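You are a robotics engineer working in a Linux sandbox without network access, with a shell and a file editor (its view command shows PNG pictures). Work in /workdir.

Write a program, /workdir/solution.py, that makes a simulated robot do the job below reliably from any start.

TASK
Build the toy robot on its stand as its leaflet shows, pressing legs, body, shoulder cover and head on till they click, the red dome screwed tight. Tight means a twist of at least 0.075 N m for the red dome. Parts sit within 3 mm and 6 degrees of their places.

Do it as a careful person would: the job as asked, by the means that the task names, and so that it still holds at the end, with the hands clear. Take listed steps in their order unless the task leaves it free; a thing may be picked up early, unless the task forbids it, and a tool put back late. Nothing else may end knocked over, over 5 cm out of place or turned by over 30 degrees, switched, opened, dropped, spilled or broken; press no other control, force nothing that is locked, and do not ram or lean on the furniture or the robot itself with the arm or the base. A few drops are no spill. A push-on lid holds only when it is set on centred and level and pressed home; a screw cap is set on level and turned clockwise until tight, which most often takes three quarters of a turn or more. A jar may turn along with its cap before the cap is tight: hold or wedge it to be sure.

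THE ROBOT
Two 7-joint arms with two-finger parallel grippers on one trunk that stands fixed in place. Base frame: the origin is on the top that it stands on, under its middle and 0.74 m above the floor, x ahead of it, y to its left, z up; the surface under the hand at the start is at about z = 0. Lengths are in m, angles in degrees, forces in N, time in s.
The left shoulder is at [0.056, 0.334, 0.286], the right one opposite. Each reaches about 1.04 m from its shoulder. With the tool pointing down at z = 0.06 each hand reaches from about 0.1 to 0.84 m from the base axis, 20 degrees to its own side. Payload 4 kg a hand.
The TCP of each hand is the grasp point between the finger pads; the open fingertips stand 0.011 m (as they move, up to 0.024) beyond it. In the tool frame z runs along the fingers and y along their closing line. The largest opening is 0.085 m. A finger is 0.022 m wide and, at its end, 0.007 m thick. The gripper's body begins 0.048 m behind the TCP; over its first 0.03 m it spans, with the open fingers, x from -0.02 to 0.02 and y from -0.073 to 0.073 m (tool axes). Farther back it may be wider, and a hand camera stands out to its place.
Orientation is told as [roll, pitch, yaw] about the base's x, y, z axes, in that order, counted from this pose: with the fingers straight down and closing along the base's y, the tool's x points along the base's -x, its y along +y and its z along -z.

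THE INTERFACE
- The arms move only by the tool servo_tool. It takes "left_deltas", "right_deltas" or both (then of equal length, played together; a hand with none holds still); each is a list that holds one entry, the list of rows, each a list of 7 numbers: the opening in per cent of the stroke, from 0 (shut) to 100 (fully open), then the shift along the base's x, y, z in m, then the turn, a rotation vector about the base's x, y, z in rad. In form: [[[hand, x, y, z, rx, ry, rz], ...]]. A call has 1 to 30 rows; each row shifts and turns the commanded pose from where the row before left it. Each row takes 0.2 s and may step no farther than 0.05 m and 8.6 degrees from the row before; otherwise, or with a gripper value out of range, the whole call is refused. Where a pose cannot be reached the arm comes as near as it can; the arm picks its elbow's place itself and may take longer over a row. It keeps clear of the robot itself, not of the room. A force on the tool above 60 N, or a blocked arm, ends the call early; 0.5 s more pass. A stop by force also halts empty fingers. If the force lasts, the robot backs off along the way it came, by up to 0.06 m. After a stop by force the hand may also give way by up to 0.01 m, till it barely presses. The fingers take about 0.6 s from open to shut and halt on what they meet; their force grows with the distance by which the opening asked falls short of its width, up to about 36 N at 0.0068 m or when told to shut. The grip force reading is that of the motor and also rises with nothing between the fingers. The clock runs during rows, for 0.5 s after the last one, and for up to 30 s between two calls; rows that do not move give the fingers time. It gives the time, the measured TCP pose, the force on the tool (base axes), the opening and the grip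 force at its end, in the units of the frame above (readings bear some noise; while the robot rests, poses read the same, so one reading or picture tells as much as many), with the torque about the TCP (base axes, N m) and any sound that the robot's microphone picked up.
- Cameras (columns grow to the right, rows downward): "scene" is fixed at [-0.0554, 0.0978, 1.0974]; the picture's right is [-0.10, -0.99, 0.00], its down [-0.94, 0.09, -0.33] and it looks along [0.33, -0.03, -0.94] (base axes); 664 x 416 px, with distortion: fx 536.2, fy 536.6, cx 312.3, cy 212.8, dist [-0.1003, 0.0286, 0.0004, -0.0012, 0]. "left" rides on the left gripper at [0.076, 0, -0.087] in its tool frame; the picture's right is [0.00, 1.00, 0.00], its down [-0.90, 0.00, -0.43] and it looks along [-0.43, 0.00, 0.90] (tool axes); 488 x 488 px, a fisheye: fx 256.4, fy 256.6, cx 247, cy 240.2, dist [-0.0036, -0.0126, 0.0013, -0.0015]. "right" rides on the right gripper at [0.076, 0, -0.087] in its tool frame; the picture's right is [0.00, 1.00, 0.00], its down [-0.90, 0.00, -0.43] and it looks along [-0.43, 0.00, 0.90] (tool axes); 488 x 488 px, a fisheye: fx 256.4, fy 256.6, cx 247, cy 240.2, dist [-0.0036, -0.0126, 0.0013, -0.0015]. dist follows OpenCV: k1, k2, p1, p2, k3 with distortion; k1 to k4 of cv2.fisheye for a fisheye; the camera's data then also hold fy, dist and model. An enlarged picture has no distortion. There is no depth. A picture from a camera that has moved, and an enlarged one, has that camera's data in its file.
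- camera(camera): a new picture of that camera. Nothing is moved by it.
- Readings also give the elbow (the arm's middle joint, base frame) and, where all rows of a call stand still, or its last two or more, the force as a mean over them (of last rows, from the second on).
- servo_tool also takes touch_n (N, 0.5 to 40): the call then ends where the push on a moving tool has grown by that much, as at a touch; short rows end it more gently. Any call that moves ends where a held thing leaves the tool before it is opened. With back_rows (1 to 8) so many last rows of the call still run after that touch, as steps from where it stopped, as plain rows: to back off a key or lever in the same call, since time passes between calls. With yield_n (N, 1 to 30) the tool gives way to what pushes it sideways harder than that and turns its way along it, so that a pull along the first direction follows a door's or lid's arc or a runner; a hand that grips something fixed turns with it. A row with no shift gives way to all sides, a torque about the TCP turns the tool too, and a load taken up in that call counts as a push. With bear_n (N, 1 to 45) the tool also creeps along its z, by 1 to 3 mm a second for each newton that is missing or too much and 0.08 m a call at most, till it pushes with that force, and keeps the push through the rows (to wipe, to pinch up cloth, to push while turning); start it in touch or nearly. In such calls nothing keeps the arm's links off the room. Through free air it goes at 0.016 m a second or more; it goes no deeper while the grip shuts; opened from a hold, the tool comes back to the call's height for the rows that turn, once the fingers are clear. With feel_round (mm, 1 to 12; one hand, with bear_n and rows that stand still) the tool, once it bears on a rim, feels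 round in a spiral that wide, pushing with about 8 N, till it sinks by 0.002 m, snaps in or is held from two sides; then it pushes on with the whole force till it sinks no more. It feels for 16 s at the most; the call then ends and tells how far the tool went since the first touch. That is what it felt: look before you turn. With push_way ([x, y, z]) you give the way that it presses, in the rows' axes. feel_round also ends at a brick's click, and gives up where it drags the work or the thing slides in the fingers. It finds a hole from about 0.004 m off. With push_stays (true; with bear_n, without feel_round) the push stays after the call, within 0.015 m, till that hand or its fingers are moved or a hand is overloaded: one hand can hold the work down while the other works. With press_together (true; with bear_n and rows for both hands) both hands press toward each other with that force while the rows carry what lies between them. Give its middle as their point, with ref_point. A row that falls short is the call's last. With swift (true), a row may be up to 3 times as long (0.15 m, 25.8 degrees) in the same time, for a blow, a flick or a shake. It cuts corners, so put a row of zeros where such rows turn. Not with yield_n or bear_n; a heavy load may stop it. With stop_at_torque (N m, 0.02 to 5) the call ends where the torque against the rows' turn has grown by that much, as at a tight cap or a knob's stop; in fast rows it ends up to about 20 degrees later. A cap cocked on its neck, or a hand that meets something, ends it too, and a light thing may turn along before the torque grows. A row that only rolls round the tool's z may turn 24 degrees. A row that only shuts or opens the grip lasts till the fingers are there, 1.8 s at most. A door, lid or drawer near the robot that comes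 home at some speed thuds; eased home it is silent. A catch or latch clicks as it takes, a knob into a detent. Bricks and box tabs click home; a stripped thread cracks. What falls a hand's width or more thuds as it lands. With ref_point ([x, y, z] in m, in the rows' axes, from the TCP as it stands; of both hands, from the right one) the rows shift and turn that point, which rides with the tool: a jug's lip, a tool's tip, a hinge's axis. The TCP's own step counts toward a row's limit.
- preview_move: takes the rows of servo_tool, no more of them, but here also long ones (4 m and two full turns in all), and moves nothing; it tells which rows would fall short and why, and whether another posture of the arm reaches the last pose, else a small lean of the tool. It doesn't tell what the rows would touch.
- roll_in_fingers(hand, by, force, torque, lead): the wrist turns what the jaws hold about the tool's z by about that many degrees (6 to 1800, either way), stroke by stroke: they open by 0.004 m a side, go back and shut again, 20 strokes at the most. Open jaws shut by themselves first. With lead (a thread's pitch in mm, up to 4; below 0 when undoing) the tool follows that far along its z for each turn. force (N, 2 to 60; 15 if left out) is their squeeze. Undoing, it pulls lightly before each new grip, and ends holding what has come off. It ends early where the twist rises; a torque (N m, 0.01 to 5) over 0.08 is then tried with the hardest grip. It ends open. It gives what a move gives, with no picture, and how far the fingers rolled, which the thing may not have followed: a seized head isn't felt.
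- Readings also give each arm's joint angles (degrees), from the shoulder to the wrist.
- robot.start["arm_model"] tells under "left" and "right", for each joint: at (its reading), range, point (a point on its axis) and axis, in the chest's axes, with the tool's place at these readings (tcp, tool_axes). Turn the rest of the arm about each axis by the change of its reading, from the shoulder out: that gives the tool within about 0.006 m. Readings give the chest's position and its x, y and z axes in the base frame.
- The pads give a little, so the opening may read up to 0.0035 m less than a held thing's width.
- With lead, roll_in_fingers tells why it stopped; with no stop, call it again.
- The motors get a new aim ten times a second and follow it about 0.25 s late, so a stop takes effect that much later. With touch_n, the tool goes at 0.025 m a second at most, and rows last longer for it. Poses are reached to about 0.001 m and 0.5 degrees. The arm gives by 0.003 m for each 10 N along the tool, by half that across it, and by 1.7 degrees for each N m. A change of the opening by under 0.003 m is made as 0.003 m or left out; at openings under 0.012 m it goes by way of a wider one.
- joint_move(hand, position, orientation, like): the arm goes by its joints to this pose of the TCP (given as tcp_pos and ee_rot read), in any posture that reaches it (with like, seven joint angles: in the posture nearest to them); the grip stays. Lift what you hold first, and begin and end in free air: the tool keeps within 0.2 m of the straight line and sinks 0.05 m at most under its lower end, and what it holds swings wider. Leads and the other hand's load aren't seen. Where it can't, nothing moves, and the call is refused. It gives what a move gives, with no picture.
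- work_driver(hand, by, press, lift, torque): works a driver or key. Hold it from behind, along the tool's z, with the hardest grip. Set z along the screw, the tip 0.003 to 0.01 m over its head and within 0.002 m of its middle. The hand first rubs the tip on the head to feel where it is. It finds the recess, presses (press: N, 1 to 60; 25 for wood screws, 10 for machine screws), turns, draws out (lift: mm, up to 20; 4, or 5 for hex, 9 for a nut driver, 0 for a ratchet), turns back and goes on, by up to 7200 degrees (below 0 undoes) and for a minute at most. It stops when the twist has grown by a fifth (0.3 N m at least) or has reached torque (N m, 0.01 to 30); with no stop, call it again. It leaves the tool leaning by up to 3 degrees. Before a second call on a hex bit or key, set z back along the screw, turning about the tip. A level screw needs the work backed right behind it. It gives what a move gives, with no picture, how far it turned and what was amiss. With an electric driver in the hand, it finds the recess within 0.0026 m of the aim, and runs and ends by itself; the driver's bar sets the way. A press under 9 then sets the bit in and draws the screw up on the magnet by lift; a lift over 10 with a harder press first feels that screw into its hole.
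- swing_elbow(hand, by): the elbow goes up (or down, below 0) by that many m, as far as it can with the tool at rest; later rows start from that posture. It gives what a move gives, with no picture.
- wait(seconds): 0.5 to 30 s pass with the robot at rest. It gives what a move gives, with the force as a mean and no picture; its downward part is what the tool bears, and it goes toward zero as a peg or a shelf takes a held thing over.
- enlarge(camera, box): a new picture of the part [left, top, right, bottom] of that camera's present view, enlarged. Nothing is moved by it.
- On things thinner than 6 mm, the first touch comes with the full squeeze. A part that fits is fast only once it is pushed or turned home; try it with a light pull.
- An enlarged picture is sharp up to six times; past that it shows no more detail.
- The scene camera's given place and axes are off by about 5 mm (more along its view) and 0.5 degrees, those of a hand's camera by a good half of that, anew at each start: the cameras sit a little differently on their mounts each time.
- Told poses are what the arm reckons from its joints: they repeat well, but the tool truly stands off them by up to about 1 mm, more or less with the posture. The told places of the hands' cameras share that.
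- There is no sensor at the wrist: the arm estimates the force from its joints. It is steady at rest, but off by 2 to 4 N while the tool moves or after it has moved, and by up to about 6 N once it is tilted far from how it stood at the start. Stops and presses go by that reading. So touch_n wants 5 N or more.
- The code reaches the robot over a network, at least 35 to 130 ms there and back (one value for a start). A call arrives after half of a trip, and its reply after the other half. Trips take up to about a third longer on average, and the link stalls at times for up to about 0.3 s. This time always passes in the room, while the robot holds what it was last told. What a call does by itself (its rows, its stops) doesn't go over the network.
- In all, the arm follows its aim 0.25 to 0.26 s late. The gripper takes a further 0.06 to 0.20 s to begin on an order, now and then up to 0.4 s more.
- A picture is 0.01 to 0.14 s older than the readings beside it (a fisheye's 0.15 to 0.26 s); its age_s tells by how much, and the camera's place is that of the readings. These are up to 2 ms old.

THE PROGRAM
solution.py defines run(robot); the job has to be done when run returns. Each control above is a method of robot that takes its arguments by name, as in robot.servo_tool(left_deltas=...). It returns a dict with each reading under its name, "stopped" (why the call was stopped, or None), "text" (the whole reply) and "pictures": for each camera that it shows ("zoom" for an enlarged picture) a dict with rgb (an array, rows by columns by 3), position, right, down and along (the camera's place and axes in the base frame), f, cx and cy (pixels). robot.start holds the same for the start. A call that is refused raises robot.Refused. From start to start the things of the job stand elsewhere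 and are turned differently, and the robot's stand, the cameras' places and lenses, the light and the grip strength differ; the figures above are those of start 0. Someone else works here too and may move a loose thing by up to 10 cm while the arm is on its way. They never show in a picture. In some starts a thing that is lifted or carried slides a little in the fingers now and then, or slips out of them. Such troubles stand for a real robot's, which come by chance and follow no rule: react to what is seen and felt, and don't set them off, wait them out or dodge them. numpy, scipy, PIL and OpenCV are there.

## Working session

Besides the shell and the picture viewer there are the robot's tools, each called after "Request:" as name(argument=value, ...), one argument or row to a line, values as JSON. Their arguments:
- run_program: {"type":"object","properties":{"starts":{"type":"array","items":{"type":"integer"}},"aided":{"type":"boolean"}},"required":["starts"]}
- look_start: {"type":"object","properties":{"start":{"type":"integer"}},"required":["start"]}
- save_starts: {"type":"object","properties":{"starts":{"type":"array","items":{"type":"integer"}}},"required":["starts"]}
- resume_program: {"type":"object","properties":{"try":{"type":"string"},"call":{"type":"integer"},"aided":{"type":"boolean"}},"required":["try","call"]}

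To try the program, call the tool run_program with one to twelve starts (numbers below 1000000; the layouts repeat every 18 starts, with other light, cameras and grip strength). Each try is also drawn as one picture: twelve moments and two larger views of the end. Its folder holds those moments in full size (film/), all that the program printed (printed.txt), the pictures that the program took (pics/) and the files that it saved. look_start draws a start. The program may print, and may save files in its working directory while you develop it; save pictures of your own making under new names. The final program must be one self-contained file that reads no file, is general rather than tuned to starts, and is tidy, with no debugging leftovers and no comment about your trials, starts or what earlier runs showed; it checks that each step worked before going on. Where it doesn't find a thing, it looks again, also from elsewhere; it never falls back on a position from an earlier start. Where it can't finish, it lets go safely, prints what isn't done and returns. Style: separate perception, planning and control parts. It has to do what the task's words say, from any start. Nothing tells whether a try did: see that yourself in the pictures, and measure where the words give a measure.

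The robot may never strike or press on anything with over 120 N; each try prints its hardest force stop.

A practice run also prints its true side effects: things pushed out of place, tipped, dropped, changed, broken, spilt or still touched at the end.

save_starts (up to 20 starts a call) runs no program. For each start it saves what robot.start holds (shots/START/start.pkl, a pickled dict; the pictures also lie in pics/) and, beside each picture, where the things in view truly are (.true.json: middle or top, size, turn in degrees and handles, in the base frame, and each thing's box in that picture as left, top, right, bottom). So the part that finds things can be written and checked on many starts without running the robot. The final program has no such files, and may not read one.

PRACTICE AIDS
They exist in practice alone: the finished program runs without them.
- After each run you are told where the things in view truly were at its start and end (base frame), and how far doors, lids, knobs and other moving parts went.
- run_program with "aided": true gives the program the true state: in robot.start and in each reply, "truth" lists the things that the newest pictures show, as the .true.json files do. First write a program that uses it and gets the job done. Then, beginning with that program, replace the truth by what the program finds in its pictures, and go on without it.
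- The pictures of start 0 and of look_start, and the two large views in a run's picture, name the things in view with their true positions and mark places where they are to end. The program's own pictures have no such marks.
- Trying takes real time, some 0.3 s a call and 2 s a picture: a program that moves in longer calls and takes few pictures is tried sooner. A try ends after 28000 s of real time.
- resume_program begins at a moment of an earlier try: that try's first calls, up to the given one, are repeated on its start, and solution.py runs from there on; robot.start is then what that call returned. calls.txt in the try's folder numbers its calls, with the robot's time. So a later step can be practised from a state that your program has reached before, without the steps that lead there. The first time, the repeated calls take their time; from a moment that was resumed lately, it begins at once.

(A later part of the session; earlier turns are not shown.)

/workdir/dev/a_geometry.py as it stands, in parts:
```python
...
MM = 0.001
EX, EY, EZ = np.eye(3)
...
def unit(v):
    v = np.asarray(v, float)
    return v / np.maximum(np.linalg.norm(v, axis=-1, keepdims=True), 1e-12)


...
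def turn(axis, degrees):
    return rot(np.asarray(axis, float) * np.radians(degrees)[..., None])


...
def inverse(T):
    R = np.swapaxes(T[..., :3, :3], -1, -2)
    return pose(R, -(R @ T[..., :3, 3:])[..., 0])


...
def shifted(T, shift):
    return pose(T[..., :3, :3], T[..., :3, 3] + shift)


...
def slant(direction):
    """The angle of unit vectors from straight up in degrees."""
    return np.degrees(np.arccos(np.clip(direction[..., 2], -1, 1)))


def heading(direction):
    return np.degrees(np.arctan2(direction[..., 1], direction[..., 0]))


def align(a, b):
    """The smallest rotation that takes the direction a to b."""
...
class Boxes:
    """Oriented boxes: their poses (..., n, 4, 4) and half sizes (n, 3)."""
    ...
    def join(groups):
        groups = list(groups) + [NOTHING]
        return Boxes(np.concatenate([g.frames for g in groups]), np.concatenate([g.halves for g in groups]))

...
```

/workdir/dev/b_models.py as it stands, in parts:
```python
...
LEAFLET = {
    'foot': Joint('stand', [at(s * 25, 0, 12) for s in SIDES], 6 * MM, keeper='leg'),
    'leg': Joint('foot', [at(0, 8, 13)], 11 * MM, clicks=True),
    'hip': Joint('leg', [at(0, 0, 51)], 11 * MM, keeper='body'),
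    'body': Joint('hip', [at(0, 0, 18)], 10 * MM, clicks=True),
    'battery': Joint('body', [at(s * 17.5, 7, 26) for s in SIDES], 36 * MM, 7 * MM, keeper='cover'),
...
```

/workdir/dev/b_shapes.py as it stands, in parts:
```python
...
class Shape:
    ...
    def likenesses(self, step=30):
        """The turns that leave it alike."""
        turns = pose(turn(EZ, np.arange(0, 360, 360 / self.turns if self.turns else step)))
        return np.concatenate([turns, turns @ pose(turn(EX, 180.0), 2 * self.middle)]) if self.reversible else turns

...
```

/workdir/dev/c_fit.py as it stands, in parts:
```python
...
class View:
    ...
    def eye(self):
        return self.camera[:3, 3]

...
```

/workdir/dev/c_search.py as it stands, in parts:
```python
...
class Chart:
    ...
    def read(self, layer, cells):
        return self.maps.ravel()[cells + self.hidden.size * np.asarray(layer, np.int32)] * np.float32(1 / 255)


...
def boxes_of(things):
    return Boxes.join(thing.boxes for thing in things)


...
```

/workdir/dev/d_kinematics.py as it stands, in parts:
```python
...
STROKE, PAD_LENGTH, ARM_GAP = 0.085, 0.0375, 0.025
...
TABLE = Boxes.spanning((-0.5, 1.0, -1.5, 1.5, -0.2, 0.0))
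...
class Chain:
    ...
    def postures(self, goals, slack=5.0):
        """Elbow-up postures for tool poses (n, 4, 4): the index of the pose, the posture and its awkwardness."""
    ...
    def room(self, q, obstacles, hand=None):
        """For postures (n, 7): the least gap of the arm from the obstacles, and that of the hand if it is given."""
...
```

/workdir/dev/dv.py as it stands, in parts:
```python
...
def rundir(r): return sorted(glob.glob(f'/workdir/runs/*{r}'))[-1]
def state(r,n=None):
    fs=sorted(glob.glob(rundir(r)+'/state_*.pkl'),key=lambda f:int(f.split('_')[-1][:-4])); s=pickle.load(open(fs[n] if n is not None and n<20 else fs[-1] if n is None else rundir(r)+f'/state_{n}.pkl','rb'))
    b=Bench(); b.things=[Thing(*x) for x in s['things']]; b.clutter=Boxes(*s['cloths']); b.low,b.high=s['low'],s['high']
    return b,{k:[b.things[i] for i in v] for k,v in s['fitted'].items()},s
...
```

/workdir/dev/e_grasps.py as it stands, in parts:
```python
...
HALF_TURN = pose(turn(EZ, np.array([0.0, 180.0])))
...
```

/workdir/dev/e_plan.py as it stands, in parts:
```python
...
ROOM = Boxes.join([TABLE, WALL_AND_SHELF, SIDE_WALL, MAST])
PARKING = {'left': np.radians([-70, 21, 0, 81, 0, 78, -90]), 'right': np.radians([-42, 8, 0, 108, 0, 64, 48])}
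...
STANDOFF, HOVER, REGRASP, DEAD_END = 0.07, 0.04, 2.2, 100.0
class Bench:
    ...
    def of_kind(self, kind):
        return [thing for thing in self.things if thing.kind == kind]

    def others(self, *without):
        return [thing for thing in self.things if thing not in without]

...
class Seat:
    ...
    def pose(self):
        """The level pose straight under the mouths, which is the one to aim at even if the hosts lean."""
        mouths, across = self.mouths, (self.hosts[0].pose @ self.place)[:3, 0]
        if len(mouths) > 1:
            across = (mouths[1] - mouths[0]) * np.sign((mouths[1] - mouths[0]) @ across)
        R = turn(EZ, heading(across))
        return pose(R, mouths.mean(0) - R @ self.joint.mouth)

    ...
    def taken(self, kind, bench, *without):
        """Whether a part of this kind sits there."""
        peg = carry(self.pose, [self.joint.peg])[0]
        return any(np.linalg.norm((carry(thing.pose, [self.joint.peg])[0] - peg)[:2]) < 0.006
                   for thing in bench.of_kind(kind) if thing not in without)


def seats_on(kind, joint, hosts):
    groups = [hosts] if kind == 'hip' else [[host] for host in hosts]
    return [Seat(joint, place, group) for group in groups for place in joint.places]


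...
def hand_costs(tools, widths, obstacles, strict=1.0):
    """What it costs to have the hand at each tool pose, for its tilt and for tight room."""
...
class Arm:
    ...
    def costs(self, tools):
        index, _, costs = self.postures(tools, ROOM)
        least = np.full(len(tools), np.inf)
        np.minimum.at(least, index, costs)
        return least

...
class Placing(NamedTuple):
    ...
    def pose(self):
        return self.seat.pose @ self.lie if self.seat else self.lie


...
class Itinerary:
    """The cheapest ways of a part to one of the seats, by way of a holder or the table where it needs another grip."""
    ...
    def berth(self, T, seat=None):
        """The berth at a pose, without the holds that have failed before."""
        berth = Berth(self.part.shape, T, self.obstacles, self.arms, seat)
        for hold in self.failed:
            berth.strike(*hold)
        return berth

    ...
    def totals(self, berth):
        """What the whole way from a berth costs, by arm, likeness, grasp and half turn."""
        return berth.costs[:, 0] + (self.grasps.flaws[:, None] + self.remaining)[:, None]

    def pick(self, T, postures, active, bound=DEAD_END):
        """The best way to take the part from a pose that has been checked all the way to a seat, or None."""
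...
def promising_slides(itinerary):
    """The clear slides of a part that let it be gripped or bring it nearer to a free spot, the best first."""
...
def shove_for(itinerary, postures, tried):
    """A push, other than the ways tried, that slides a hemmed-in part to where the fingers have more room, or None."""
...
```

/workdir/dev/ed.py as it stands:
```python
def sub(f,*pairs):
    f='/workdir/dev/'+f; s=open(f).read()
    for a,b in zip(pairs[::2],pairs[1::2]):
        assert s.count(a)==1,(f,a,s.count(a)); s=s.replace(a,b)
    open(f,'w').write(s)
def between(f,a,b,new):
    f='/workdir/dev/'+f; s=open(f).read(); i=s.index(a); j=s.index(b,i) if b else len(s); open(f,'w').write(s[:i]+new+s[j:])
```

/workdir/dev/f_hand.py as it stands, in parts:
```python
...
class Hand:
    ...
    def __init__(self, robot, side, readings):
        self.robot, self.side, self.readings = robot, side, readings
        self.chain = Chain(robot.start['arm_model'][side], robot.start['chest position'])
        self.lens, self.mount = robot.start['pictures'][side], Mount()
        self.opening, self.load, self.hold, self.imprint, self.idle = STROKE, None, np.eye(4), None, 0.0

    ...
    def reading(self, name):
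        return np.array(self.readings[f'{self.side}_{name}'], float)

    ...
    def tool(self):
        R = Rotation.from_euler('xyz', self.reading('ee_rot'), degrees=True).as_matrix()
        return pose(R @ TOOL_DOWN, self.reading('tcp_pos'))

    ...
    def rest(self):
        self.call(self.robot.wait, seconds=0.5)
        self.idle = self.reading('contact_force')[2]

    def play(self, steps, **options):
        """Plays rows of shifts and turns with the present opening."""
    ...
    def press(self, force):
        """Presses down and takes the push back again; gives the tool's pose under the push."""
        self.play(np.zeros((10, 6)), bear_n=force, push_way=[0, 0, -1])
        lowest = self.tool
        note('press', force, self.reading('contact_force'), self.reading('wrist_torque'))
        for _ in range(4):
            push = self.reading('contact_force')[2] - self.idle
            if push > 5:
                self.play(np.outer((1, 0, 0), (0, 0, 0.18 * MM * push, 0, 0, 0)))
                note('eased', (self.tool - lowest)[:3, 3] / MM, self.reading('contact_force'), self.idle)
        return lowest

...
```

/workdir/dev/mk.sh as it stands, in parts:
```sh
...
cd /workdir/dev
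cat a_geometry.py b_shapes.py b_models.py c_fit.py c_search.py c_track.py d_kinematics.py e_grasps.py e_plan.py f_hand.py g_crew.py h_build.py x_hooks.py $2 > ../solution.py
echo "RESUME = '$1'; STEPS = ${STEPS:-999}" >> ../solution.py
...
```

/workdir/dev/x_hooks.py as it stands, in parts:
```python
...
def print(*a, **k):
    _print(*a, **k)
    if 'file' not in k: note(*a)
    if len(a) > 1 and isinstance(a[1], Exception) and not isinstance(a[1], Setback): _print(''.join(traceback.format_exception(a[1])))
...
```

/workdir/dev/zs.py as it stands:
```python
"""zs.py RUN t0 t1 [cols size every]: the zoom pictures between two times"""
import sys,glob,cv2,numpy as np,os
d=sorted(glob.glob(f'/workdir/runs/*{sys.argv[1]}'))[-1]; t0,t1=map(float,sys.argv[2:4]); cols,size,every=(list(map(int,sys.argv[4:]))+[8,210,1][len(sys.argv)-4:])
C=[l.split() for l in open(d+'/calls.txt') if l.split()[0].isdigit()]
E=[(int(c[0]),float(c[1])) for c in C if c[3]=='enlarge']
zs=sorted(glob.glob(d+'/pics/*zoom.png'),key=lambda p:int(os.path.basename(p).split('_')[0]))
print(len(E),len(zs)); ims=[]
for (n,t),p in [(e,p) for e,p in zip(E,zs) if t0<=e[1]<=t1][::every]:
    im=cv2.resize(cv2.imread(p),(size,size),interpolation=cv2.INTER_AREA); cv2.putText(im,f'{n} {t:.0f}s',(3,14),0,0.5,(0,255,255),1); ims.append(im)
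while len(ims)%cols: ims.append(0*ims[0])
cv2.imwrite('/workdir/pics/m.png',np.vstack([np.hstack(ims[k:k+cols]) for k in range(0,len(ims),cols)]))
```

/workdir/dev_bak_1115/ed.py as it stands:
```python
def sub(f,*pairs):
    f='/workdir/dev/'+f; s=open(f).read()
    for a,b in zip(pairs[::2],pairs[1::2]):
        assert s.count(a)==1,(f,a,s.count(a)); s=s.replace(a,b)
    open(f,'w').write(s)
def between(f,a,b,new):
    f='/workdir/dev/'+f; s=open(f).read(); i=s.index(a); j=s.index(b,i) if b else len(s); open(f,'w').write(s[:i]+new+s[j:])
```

View /workdir/pics/m268.png

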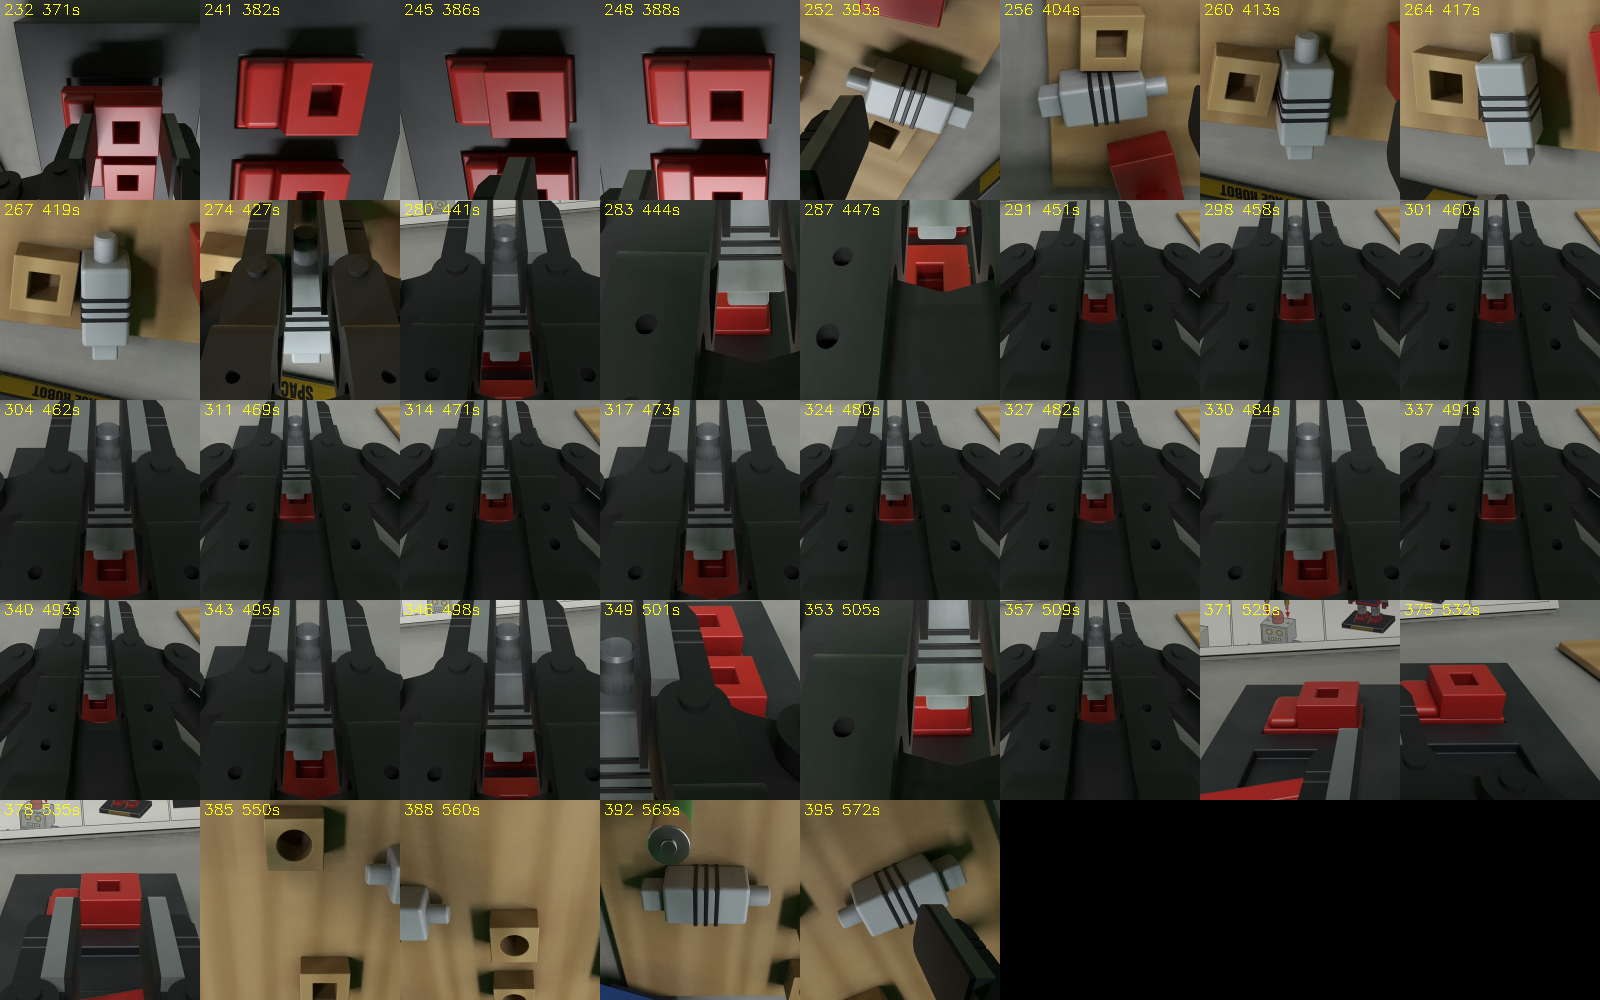

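```bash
cd /workdir/dev; python3 - <<'E'
import glob,re,collections
cnt=collections.Counter(); bad=[]
for r in sorted(glob.glob('/workdir/runs/04[689]_start*')):
    L=open(r+'/log.txt').read().splitlines(); kind=''
    for i,l in enumerate(L):
        if '=====' in l: kind=l.split()[3]
        if '] press' in l:
            e=[]
            for x in L[i+1:i+8]:
                if 'eased' in x: e.append(x)
                elif 'SOUND' not in x: break
            cnt[kind,len(e)]+=1
            if e:
                v=[float(t) for t in re.findall(r'-?\d+\.\d*',e[-1].split('eased')[1])]
                if v[2]>2.0 or (kind=='leg' and len(e)>3): bad.append((v[2],r[-3:],kind,len(e),l.split('press')[1],[y.split('eased')[1][:62] for y in e]))
print(sorted(cnt.items())); print(len(bad))
for b in sorted(bad)[::-1][:5]+[b for b in sorted(bad)[::-1] if b[2]=='leg'][:4]: print(*b)
E
grep -n "^PLAY\|PLAY =\|PLAY," e_grasps.py | head -3
for k in 264 269 270; do tail -1 ../runs/051_start$k/calls.txt; done
python3 zs.py 051_start264 2950 3860 10 170 3; cp ../pics/m.png ../pics/m264.png
```

```text
[(('arm', 2), 1), (('arm', 3), 7), (('arm', 4), 6), (('battery', 3), 1), (('body', 3), 3), (('body', 4), 24), (('collar', 2), 1), (('collar', 3), 1), (('cover', 2), 2), (('cover', 3), 6), (('cover', 4), 19), (('foot', 2), 1), (('foot', 3), 3), (('head', 0), 1), (('head', 3), 7), (('head', 4), 18), (('leg', 3), 7), (('leg', 4), 49)]
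49
2.9 259 leg 4  39.0 [12.3  1.9 27.7] [ 0.2  -0.8   0.19] [' [ 0.  -0.1  0.1] [15.1  1.5 15.2] -4.1', ' [-0.7 -0.3  0.2] [14.7  1.2  9.7] -4.1', ' [-1.4 -0.1  1.7] [12.5  0.1  8. ] -4.1', ' [-2.7 -0.3  2.9] [ 9.7 -0.5  6.8] -4.1']
1.2 241 leg 4  30.0 [-5.3 -6.  29.6] [-0.01 -0.33  1.36] [' [ 0.3 -0.2  0.3] [-1.9 -4.3 16.4] -4.6', ' [ 0.1 -0.5  0.8] [ 3.  -6.1  9.2] -4.6', ' [ 0.3 -0.7  1.2] [-0.5 -4.1  3.3] -4.6', ' [ 0.1 -0.5  1.2] [ 1.1 -5.5 -0.3] -4.6']
1.1 260 leg 4  30.0 [-1.8  1.6 30.4] [-0.31  0.02 -0.22] [' [ 0.  -0.2  0.2] [ 0.5  1.1 16.1] -0.1', ' [-0.2 -0.3  0.4] [ 1.6  0.3 11.6] -0.1', ' [-0.3 -0.4  0.5] [2.1 0.5 6.7] -0.1', ' [-0.7 -0.7  1.1] [0.7 0.6 1.9] -0.1']
1.0 262 leg 4  30.0 [-2.5 -4.  31.5] [-0.34  0.43  0.05] [' [ 0.1 -0.4  0.2] [-1.7 -2.6 18.4] 1.6', ' [-0.2 -0.3  0.3] [-1.5 -2.  14.3] 1.6', ' [-0.7 -0.5  0.8] [-1.4 -1.4  8. ] 1.6', ' [-0.7 -0.3  1. ] [-2.1 -1.8  6.2] 1.6']
1.0 247 leg 4  30.0 [-5.   2.2 29.7] [ 0.17 -0.24 -0.07] [' [-0.1  0.1  0.2] [-3.5  0.8 17.4] 1.4', ' [-0.2  0.1  0.3] [-3.4  0.3 13. ] 1.4', ' [-0.2  0.2  0.4] [-3.  -0.1  8.4] 1.4', ' [-0.5  0.6  1. ] [-2.5 -0.2  3.5] 1.4']
2.9 259 leg 4  39.0 [12.3  1.9 27.7] [ 0.2  -0.8   0.19] [' [ 0.  -0.1  0.1] [15.1  1.5 15.2] -4.1', ' [-0.7 -0.3  0.2] [14.7  1.2  9.7] -4.1', ' [-1.4 -0.1  1.7] [12.5  0.1  8. ] -4.1', ' [-2.7 -0.3  2.9] [ 9.7 -0.5  6.8] -4.1']
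1.2 241 leg 4  30.0 [-5.3 -6.  29.6] [-0.01 -0.33  1.36] [' [ 0.3 -0.2  0.3] [-1.9 -4.3 16.4] -4.6', ' [ 0.1 -0.5  0.8] [ 3.  -6.1  9.2] -4.6', ' [ 0.3 -0.7  1.2] [-0.5 -4.1  3.3] -4.6', ' [ 0.1 -0.5  1.2] [ 1.1 -5.5 -0.3] -4.6']
1.1 260 leg 4  30.0 [-1.8  1.6 30.4] [-0.31  0.02 -0.22] [' [ 0.  -0.2  0.2] [ 0.5  1.1 16.1] -0.1', ' [-0.2 -0.3  0.4] [ 1.6  0.3 11.6] -0.1', ' [-0.3 -0.4  0.5] [2.1 0.5 6.7] -0.1', ' [-0.7 -0.7  1.1] [0.7 0.6 1.9] -0.1']
1.0 262 leg 4  30.0 [-2.5 -4.  31.5] [-0.34  0.43  0.05] [' [ 0.1 -0.4  0.2] [-1.7 -2.6 18.4] 1.6', ' [-0.2 -0.3  0.3] [-1.5 -2.  14.3] 1.6', ' [-0.7 -0.5  0.8] [-1.4 -1.4  8. ] 1.6', ' [-0.7 -0.3  1. ] [-2.1 -1.8  6.2] 1.6']
7:PLAY = 0.008
2438 3860.3 s joint_move
2121 3559.7 s joint_move
1836 2885.1 s joint_move
781 781
```

View /workdir/pics/m264.png

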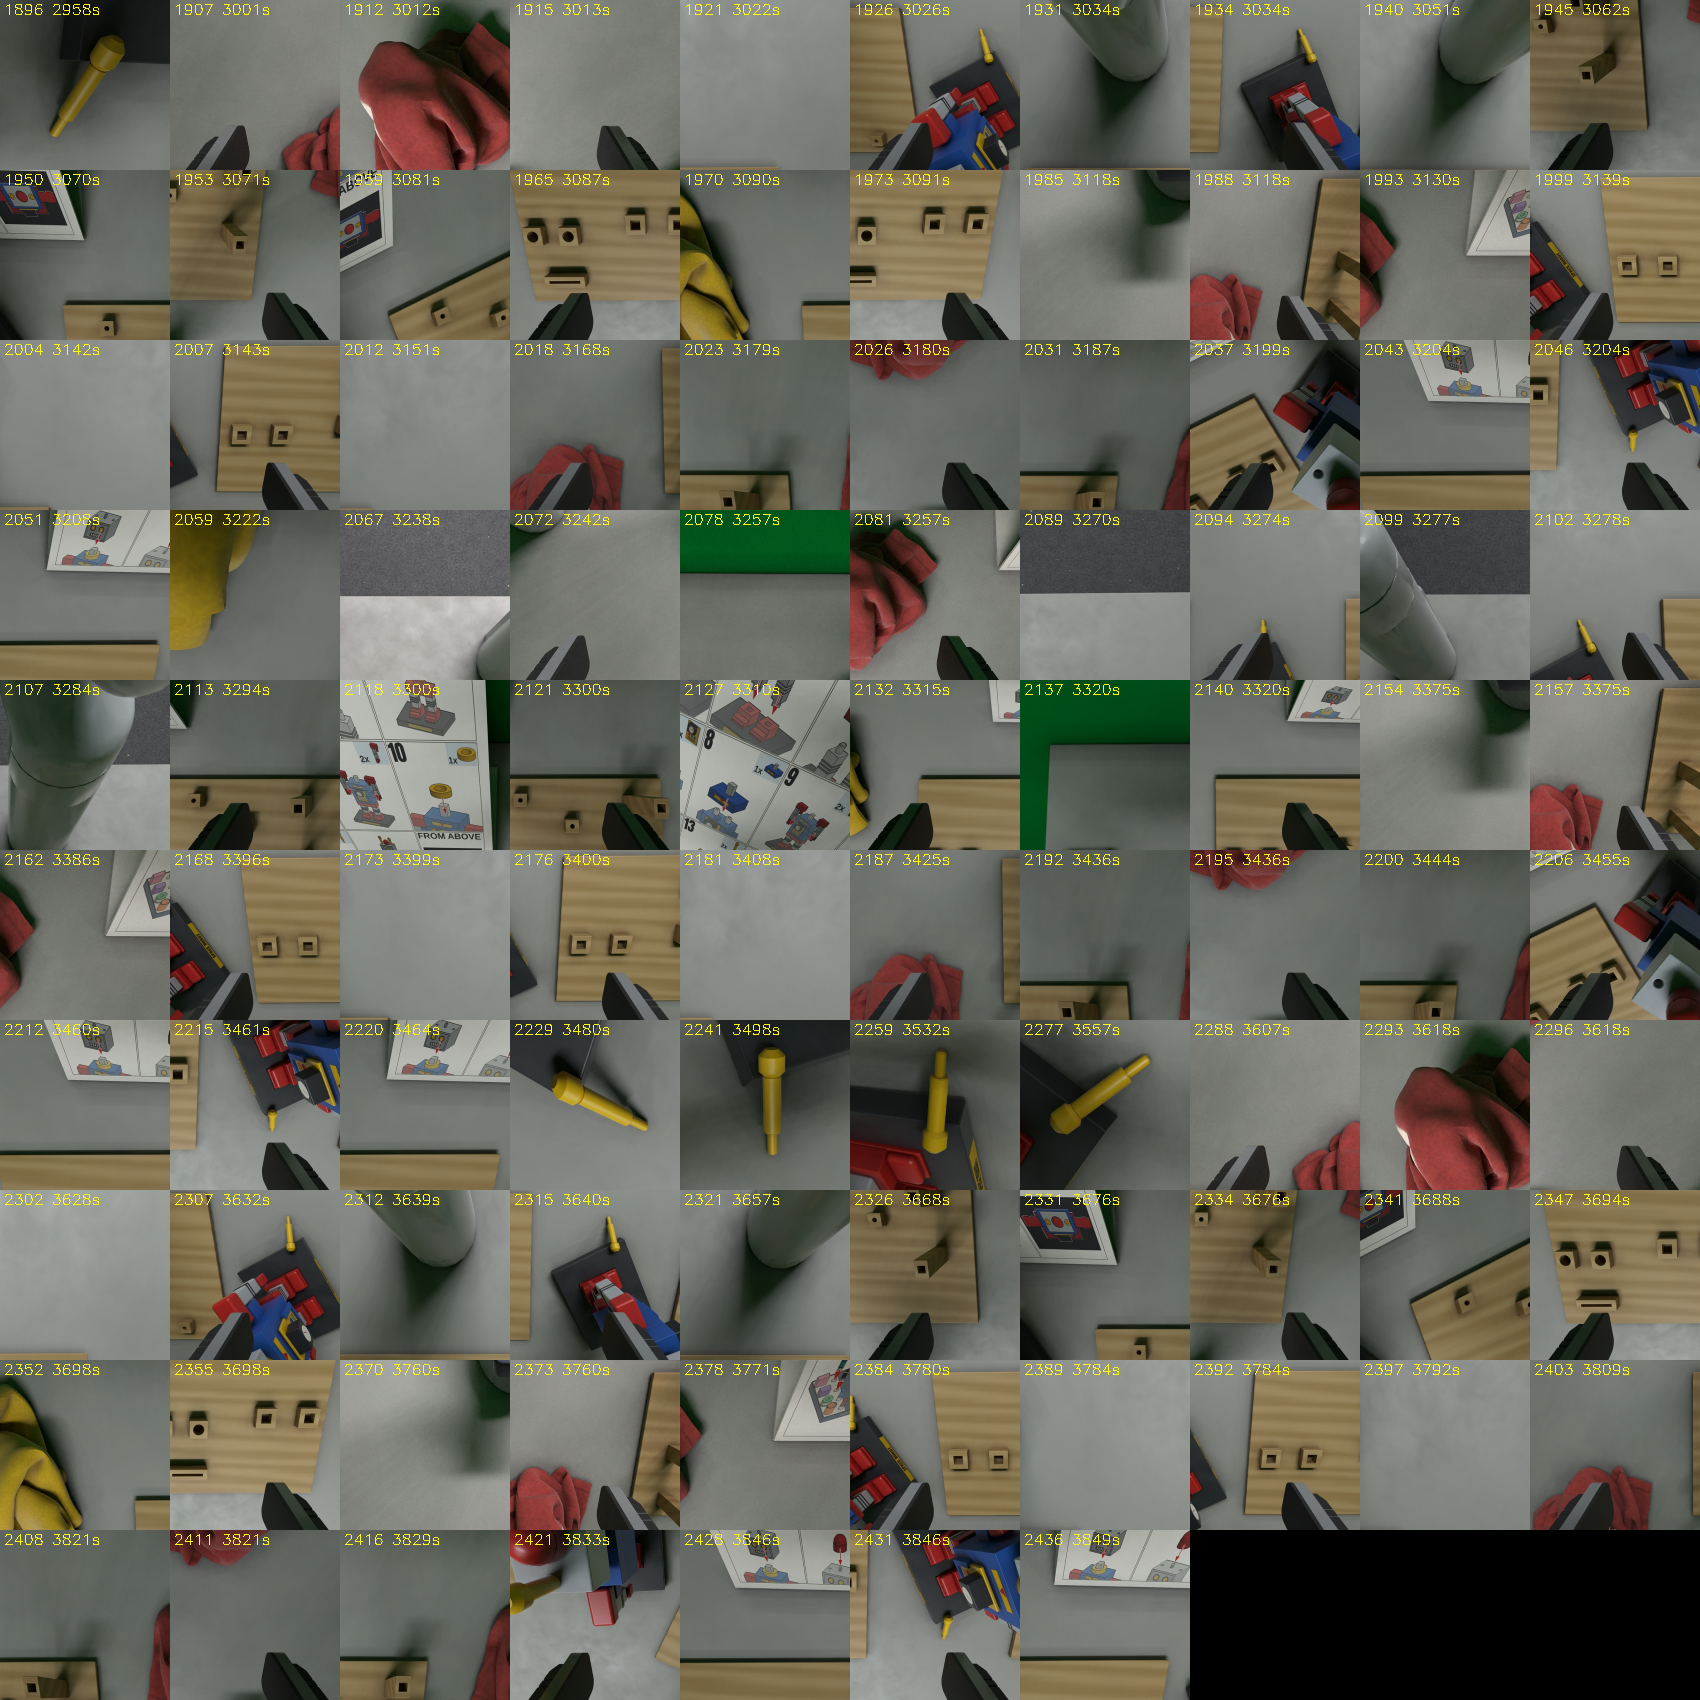

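```bash
cd /workdir/dev; python3 - <<'E'
exec(open('ed.py').read())
sub('f_hand.py',
"self.idle = STROKE, None, np.eye(4), None, 0.0","self.idle = STROKE, None, np.eye(4), None, np.zeros(3)",
"self.idle = self.reading('contact_force')[2]","self.idle = self.reading('contact_force')",
'''        """Presses down and takes the push back again; gives the tool's pose under the push."""''',
'''        """Presses down, then gives way till little force is left; gives the tool's pose under the push."""''',
'''            push = self.reading('contact_force')[2] - self.idle
            if push > 5:
                self.play(np.outer((1, 0, 0), (0, 0, 0.18 * MM * push, 0, 0, 0)))
''',
'''            push = self.reading('contact_force') - self.idle
            aside = push * (1 - EZ)
            give = 0.18 * push[2] * (push[2] > 5) * EZ + 0.25 * max(np.linalg.norm(aside) - 5, 0) * unit(aside)
            if np.linalg.norm(give) > 0.5:
                self.play(np.outer((1, 0, 0), np.r_[MM * give, 0, 0, 0]))
''')
E
cat e_grasps.py; cat > t_hem.py <<'E'
exec(open('/workdir/dev/t_drop.py').read().split("if __na"+"me__")[0])
np.set_printoptions(precision=1,suppress=True,linewidth=200)
def case(run,stand,yaw,middle,axis):
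    ns=sorted(int(f.split('_')[-1][:-4]) for f in glob.glob(rundir(run)+'/state_*.pkl'))
    for n in ns[::-1]:
        b,fi,s=state(run,n)
        if len(fi['antenna'])==1: break
    st=fi['stand'][0]; print('was',st.middle*1000,heading(st.pose[:3,0]))
    M=pose(turn(EZ,yaw),np.r_[stand,0])@inverse(pose(turn(EZ,heading(st.pose[:3,0])),st.middle*(1-EZ)))
    for v in fi.values():
        for t in v: t.pose=M@t.pose
    part=[t for t in b.of_kind('antenna') if t not in fi['antenna']][0]
    R=align(EZ,unit(axis)); part.pose=pose(R,np.array(middle)-R@part.shape.middle)
    return b,fi,part
def solve(b,fi,part,rounds=5):
    kind=part.kind; joint=LEAFLET[kind]; msg=''; t0=time.time()
    seats=[x for x in seats_on(kind,joint,fi[joint.host]) if not x.taken(kind,b,part)]
    for k in range(rounds):
        it=Itinerary(b,arms,part,seats,REGRASP); pick=it.pick(part.pose,dict(PARKING),'left')
        if pick: return msg+f'ok tilt {slant(-(pick.pose@pick.hold)[:3,2]):.0f} {time.time()-t0:.0f}s'
        push=shove_for(it,dict(PARKING),[])
        if not push: return msg+f'FAIL ({len(promising_slides(it))} slides) {time.time()-t0:.0f}s'
        msg+=f'shove{np.linalg.norm(push.way)*1000:.0f}@{slant(-push.tool[:3,2]):.0f} '; part.pose=shifted(part.pose,push.way-0.004*unit(push.way))
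    return msg+'FAIL'
if __name__=='__main__':
    for sg in (1,-1):
        a=np.radians(-72); b,fi,part=case('048_start251',(0.226,0.021),96.0,(0.131,0.038,0.0055),(sg*np.cos(a),sg*np.sin(a),0.05)); print(269,solve(b,fi,part),flush=True)
E
python3 t_hem.py; python3 zs.py 051_start269 2700 3000 10 170 2
```

```text
# ======================================================================================================================
# Planning: grasps, and the places where a part can be taken or left with them
# ======================================================================================================================

PLAY = 0.008
HALF_TURN = pose(turn(EZ, np.array([0.0, 180.0])))


class Grasps:
    """The ways to hold a shape: tool poses in its frame, in groups of one orientation, and how poor each hold is."""

    def __init__(self, shape):
        rows, eye = [], np.eye(3)
        spans = {0: (181, 0, 1), 4: (181, 0, 90)}.get(shape.turns, (360, 360, 360))
        ways = [(axis, degrees) for axis, span in enumerate(spans) for degrees in np.arange(0.0, span, 15)]
        for group, (axis, degrees) in enumerate(ways):
            z = turn(eye[axis], degrees) @ eye[axis - 1]
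            holds = self.holds(shape, axis, np.array([np.cross(eye[axis], z), eye[axis], z]).T)
            rows += [(group, *hold) for hold in self.thinned(shape, holds)]
        self.groups, self.tools, self.widths, self.centres, self.spreads, self.flaws = map(np.array, zip(*rows))

    @staticmethod
    def thinned(shape, holds):
        """The best of the holds that are not too near each other and in which only the pads touch the shape."""
        clear = np.zeros(len(holds), bool)
        tools, widths = np.array([hold[0] for hold in holds]), np.array([hold[1] for hold in holds])
        for width in np.unique(widths):
            hand = Boxes.join([finger_boxes(width + 0.004), PALM])
            clear[widths == width] = hand.at(tools[widths == width]).gap(shape.boxes, 0.002) > 0.0009
        kept, pitch = [], np.array([2.0, 1.0, 1.0]) * max(shape.size / 30, 1.9 * MM)
        for k in np.argsort([hold[-1] for hold in holds]):
            if clear[k]:
                kept.append(holds[k])
                clear &= (np.abs((tools[:, :3, 3] - tools[k, :3, 3]) @ tools[k, :3, :3]) > pitch).any(1)
        return kept

    @staticmethod
    def faces(shape, axis, points):
        """How far the shape reaches to either side along an axis, on the lines through the points."""
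        sides = np.full((2,) + points.shape[:-1], -1.0)
        for piece in (piece for piece in shape.pieces if piece.face is None):
            offset = np.abs(points - piece.centre) * (1 - np.eye(3)[axis])
            reach = np.where((offset <= piece.half).all(-1), piece.half[axis], -1.0)
            if piece.circular and axis < 2:
                reach = reach * np.sqrt(np.maximum(1 - (offset[..., 1 - axis] / piece.half[0]) ** 2, 0.3))
            if piece.bevel > 3 * MM:
                beyond = np.maximum(points[..., 2] - piece.centre[2] - piece.half[2] + piece.bevel, 0)
                reach = reach - piece.bevel + np.sqrt(np.maximum(piece.bevel ** 2 - beyond ** 2, 0))
            sides = np.maximum(sides, [reach - piece.centre[axis], reach + piece.centre[axis]])
        return sides

    def holds(self, shape, axis, R):
        """Rows of: the tool's pose, the width, the middle and spread of the faces that the pads press, and the flaw."""
        outline, middle = shape.hull @ R, (shape.weight @ R)[0]
        count = int(np.abs(outline[:, 0] - middle).max() / (3 * MM)) + 2
        xs = middle + MM * np.arange(-3 * count - 13, 3 * count + 14)
        zs = np.arange(outline[:, 2].min() - 36 * MM, min(outline[:, 2].max(), outline[:, 2].min() + 0.05) + 0.008, MM)
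        grid = np.stack(np.meshgrid(xs, zs, indexing='ij'), -1)
        windows = np.lib.stride_tricks.sliding_window_view
        sides = windows(self.faces(shape, axis, grid @ R[:, ::2].T), (27, 40), (1, 2))[:, ::3, ::2]
        tips = grid[13:-13:3, 37:-2:2]
        reach = sides.max((3, 4))
        pressed = (sides[..., 4:-4, 12:-4] > np.maximum(reach, -0.5)[..., None, None] - 0.6 * MM).all(0)
        offsets = MM * np.stack(np.meshgrid(np.arange(-9, 10), np.arange(-25, -1), indexing='ij'), -1).reshape(-1, 2)
        rows = []
        for i, j in zip(*np.nonzero((pressed.sum((2, 3)) > 14) & (reach.sum(0) < STROKE - PLAY - MM))):
            patch = offsets[pressed[i, j].ravel()]
            (across, back), width = patch.mean(0), round(reach[:, i, j].sum(), 4)
            narrow, broad = np.sqrt(np.abs(np.linalg.eigvalsh(np.cov(patch.T))))
            tip = R @ (tips[i, j, 0], (reach[1, i, j] - reach[0, i, j]) / 2, tips[i, j, 1])
            centre, spread = tip + R @ (across, 0, back), np.hypot(narrow, broad) + MM
            flaw = (0.008 / spread + 0.001 / (narrow + MM) + np.linalg.norm(centre - shape.weight) / 0.04
                    + (across / 0.006) ** 2 + (min(back + 0.014, 0) / 0.008) ** 2 + 3 * max(0.0055 + back, 0) / 0.003)
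            rows.append((pose(R, tip - R[:, 2] * tip_reach(width)), width, centre, spread, flaw))
        return [row for row in rows if row[-1] < 7.0]


grasps_of = functools.cache(Grasps)
was [227.2  21.6   9.4] 95.79670501531217
269 FAIL (13 slides) 26s
was [227.2  21.6   9.4] 95.79670501531217
269 FAIL (15 slides) 27s
629 629
```

View /workdir/pics/m.png

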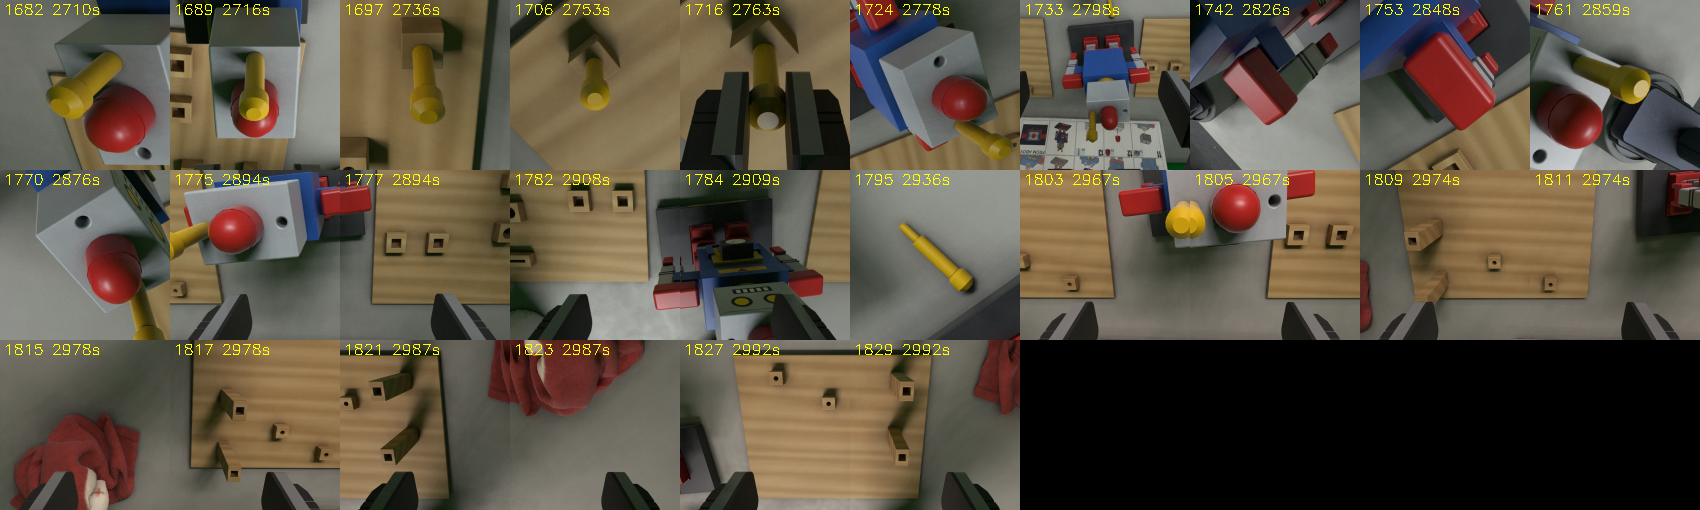

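```bash
cd /workdir/dev; sed -n 54,172p d_kinematics.py; cat > t_hem2.py <<'E'
exec(open('/workdir/dev/t_hem.py').read().split("if __na"+"me__=='__main__':\n    for sg")[0])
a=np.radians(-72); sg=1; b,fi,part=case('048_start251',(0.226,0.021),96.0,(0.131,0.038,0.0055),(sg*np.cos(a),sg*np.sin(a),0.05))
seats=[x for x in seats_on('antenna',LEAFLET['antenna'],fi['head']) if not x.taken('antenna',b,part)]
it=Itinerary(b,arms,part,seats,REGRASP); g=it.grasps
tools=(part.pose@part.shape.likenesses())[:,None,None]@(g.tools[:,None]@HALF_TURN)
print(tools.shape)
for name,ob in (('all',it.obstacles),('no mast',Boxes.join([TABLE,boxes_of(b.others(part))])),('no toy',ROOM)):
    hc=hand_costs(tools,g.widths[:,None],ob); ok=np.isfinite(hc); T=tools[ok]
    print(name,ok.sum(),[np.isfinite(a.costs(T[::max(1,len(T)//300)])).sum() for a in arms] if ok.any() else '')
    if name=='all' and ok.any():
        print(np.unique((T[:,:3,2]*10).round(),axis=0)[:40].tolist())
        for arm in arms:
            i,q,aw=arm.chain.postures(T[::max(1,len(T)//300)]); print(len(i),np.sort(aw)[:5],(np.sort(arm.chain.room(q,it.obstacles))[::-1][:8]*1000) if len(q) else '')
be=it.berth(part.pose); print(np.isfinite(be.costs).sum(),np.sort(it.totals(be).ravel())[:10])
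E
python3 t_hem2.py
```

```text
def rod(a, b, radius):
    """An eight-sided rod from a to b."""
    frames = pose(align(EZ, b - a) @ turn(EZ, np.arange(0.0, 180, 45)), (a + b) / 2)
    return Boxes(frames, [(radius, 0.414 * radius, np.linalg.norm(b - a) / 2 + 0.85 * radius)] * 4)


class Chain:
    """The kinematics of one arm; joint angles are in radians."""

    SWIVELS = np.radians([0, -15, 15, -30, 30, -50, 50, -75, 75])
    LINKS = ((1, 3, 9, 0.052), (3, 5, 8, 0.047), (5, 6, 4, 0.043))

    def __init__(self, model, chest):
        T, points, axes = pose(p=chest), [], []
        for point, axis, reading in zip(np.array(model['point']), unit(model['axis']), model['at']):
            points.append(carry(T, [point])[0])
            axes.append(T[:3, :3] @ axis)
            T = T @ pose(turn(axis, -reading), point - turn(axis, -reading) @ point)
        self.points, self.axes = np.array(points), np.array(axes)
        self.tool = T @ pose(Rotation.from_matrix(np.array(model['tool_axes']).T).as_matrix(), model['tcp'])
        self.low, self.high = np.radians(model['range']).T
        self.low[3] = np.radians(20.0)
        self.signs = np.sign(self.axes[:, 1] + self.axes[:, 2])
        self.shoulder = np.r_[self.points[0, :2], self.points[1, 2]]
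        self.column = rod(self.shoulder * (1 - EZ), self.shoulder, 0.052)
        self.radii = np.concatenate([np.full(count, radius) for _, _, count, radius in self.LINKS])

    def forward(self, q):
        """The joints' points and axes and the tool's pose for postures (n, 7)."""
        R, p = np.tile(np.eye(3), (len(q), 1, 1)), np.zeros((len(q), 3))
        points, axes = np.empty((len(q), 7, 3)), np.empty((len(q), 7, 3))
        for k, (point, axis) in enumerate(zip(self.points, self.axes)):
            points[:, k], axes[:, k] = R @ point + p, R @ axis
            K = np.cross(np.eye(3), axis)
            R = R @ (np.eye(3) + np.sin(q[:, k, None, None]) * K + (1 - np.cos(q[:, k, None, None])) * (K @ K))
            p = points[:, k] - R @ point
        return points, axes, pose(R, p) @ self.tool

    def solve(self, goals, q, steps=4):
        """Moves the postures as little as it can onto the tool poses; also tells which got there."""
        q = q.copy()
        for step in range(steps + 1):
            points, axes, T = self.forward(q)
            E = goals[..., :3, :3] @ T[:, :3, :3].transpose(0, 2, 1)
            spin = np.stack([E[:, 2, 1] - E[:, 1, 2], E[:, 0, 2] - E[:, 2, 0], E[:, 1, 0] - E[:, 0, 1]], 1) / 2
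            error = np.c_[goals[..., :3, 3] - T[:, :3, 3], 0.3 * spin]
            if step < steps:
                J = np.concatenate([np.cross(axes, T[:, None, :3, 3] - points), 0.3 * axes], 2)
                q += (J @ np.linalg.solve(J.transpose(0, 2, 1) @ J + 1e-5 * np.eye(6), error[..., None]))[..., 0]
        return q, (np.linalg.norm(error, axis=1) < 0.001) & (angle(E) < 5)

    def slack(self, q):
        """How far the postures are from the nearest joint limit, in degrees."""
        return np.degrees(np.minimum(q - self.low, self.high - q).min(-1))

    def postures(self, goals, slack=5.0):
        """Elbow-up postures for tool poses (n, 4, 4): the index of the pose, the posture and its awkwardness."""
        def euler(M):
            bend = np.arccos(np.clip(M[..., 2, 2], -1, 1))
            first, last = np.arctan2(M[..., 1, 2], M[..., 0, 2]), np.arctan2(M[..., 2, 1], -M[..., 2, 0])
            return np.stack([first, bend, last], -1), np.stack([first + np.pi, -bend, last + np.pi], -1)

        upper, lower = self.points[3, 2] - self.points[1, 2], self.points[5, 2] - self.points[3, 2]
        reach = goals[:, :3, 3] - goals[:, :3, 2] * (self.tool[2, 3] - self.points[5, 2]) - self.shoulder
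        span = np.maximum(np.linalg.norm(reach, axis=1), 1e-6)
        elbow = np.arccos(np.clip((span ** 2 - upper ** 2 - lower ** 2) / (2 * upper * lower), -1, 1))
        lift = np.arccos(np.clip((span ** 2 + upper ** 2 - lower ** 2) / (2 * upper * span), -1, 1))
        along = unit(reach)
        y = (rot(along[:, None] * self.SWIVELS[:, None]) @ unit(np.cross(EZ, along))[:, None, :, None])[..., 0]
        z = (rot(-y * lift[:, None, None]) @ along[:, None, :, None])[..., 0]
        R_upper = np.stack([np.cross(y, z), y, z], -1)
        R_lower = R_upper @ rot(EY * elbow[:, None])[:, None]
        R_wrist = np.swapaxes(R_lower, -1, -2) @ (goals[:, :3, :3] @ self.tool[:3, :3].T)[:, None]
        bend = np.broadcast_to(elbow[:, None, None], y.shape[:2] + (1,))
        q = np.stack([np.concatenate([euler(R_upper)[0], bend, wrist], -1) for wrist in euler(R_wrist)], 2)
        q = (q * self.signs + np.pi) % (2 * np.pi) - np.pi
        index, swivel, branch = np.nonzero(self.slack(q) > slack)
        q, reached = self.solve(goals[index], q[index, swivel, branch], 3)
        keep = reached & (self.slack(q) > slack)
        awkward = (np.abs(self.SWIVELS[swivel]) + 0.06 * np.maximum(20 - self.slack(q), 0)
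                   + ramp(np.degrees(q[:, 5]), 20, 0) + 0.5 * np.maximum(np.abs(q[:, 4]) - 1.5, 0))
        return index[keep], q[keep], awkward[keep]

    def follow(self, q, goals):
        """The postures along a row of near tool poses, or None where a joint would run out."""
        way = [q]
        for goal in goals:
            step, reached = self.solve(goal, way[-1][None], 3)
            if not reached[0] or self.slack(step[0]) < min(2.5, self.slack(q) - 0.2):
                return None
            way.append(step[0])
        return np.array(way)

    def spheres(self, points):
        return np.concatenate([points[:, a, None] + np.linspace(0, 1, count)[:, None]
                               * (points[:, b] - points[:, a])[:, None] for a, b, count, _ in self.LINKS], 1)

    def boxes(self, q):
        """The arm in this posture as an obstacle for the other arm, with the gap that the robot keeps between them."""
        points, _, tool = self.forward(q[None])
        links = [rod(points[0, a], points[0, b], 0.047 + ARM_GAP) for a, b, _, _ in self.LINKS]
        return Boxes.join(links + [rod(self.shoulder * (1 - EZ), self.shoulder, 0.047 + ARM_GAP),
                                   hand_boxes(STROKE).grown(ARM_GAP).at(tool[0])])

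    def room(self, q, obstacles, hand=None):
        """For postures (n, 7): the least gap of the arm from the obstacles, and that of the hand if it is given."""
        points, _, tools = self.forward(q)
        spheres = self.spheres(points)
        tall = obstacles[obstacles.highest() > min(spheres[..., 2].min(initial=1.0) - 0.1, 0.5)]
        gaps = (tall.clearance(spheres.reshape(-1, 3)).reshape(spheres.shape[:2]) - self.radii).min(-1) - 0.005
        gaps = np.minimum(gaps, (self.column.distances(spheres[:, 10:])[..., 0] - self.radii[10:]).min(-1) - 0.01)
        wrist = carry(tools, [(0, 0, -0.04), (0, 0, -0.11), (0.07, 0, -0.1), (0.05, 0, -0.15), (0, 0, -0.18)])
        fold = np.linalg.norm(wrist[:, :, None] - spheres[:, None, :9], axis=-1).min((1, 2)) - 0.115
        gaps = np.minimum(gaps, fold)
        if hand is not None:
            gaps = np.minimum(gaps, hand.at(tools).gap(Boxes.join([obstacles, self.column.grown(0.01)]), 0.04))
        return gaps


was [227.2  21.6   9.4] 95.79670501531217
(12, 778, 2, 4, 4)
all 0 
no mast 2 [np.int64(0), np.int64(0)]
no toy 0 
0 [inf inf inf inf inf inf inf inf inf inf]
```

```bash
cd /workdir/dev; python3 - <<'E'
import cv2,numpy as np,glob
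ims=[]
for r,k in (('051_start269',11),('051_start270',11),('051_start266',0),('051_start265',0)):
    im=cv2.imread(sorted(glob.glob(f'/workdir/runs/{r}/film/*.png'))[k]); ims.append(cv2.resize(im,(800,500)))
cv2.imwrite('/workdir/pics/m2.png',np.vstack([np.hstack(ims[:2]),np.hstack(ims[2:])]))
E
```

```text
(no output)
```

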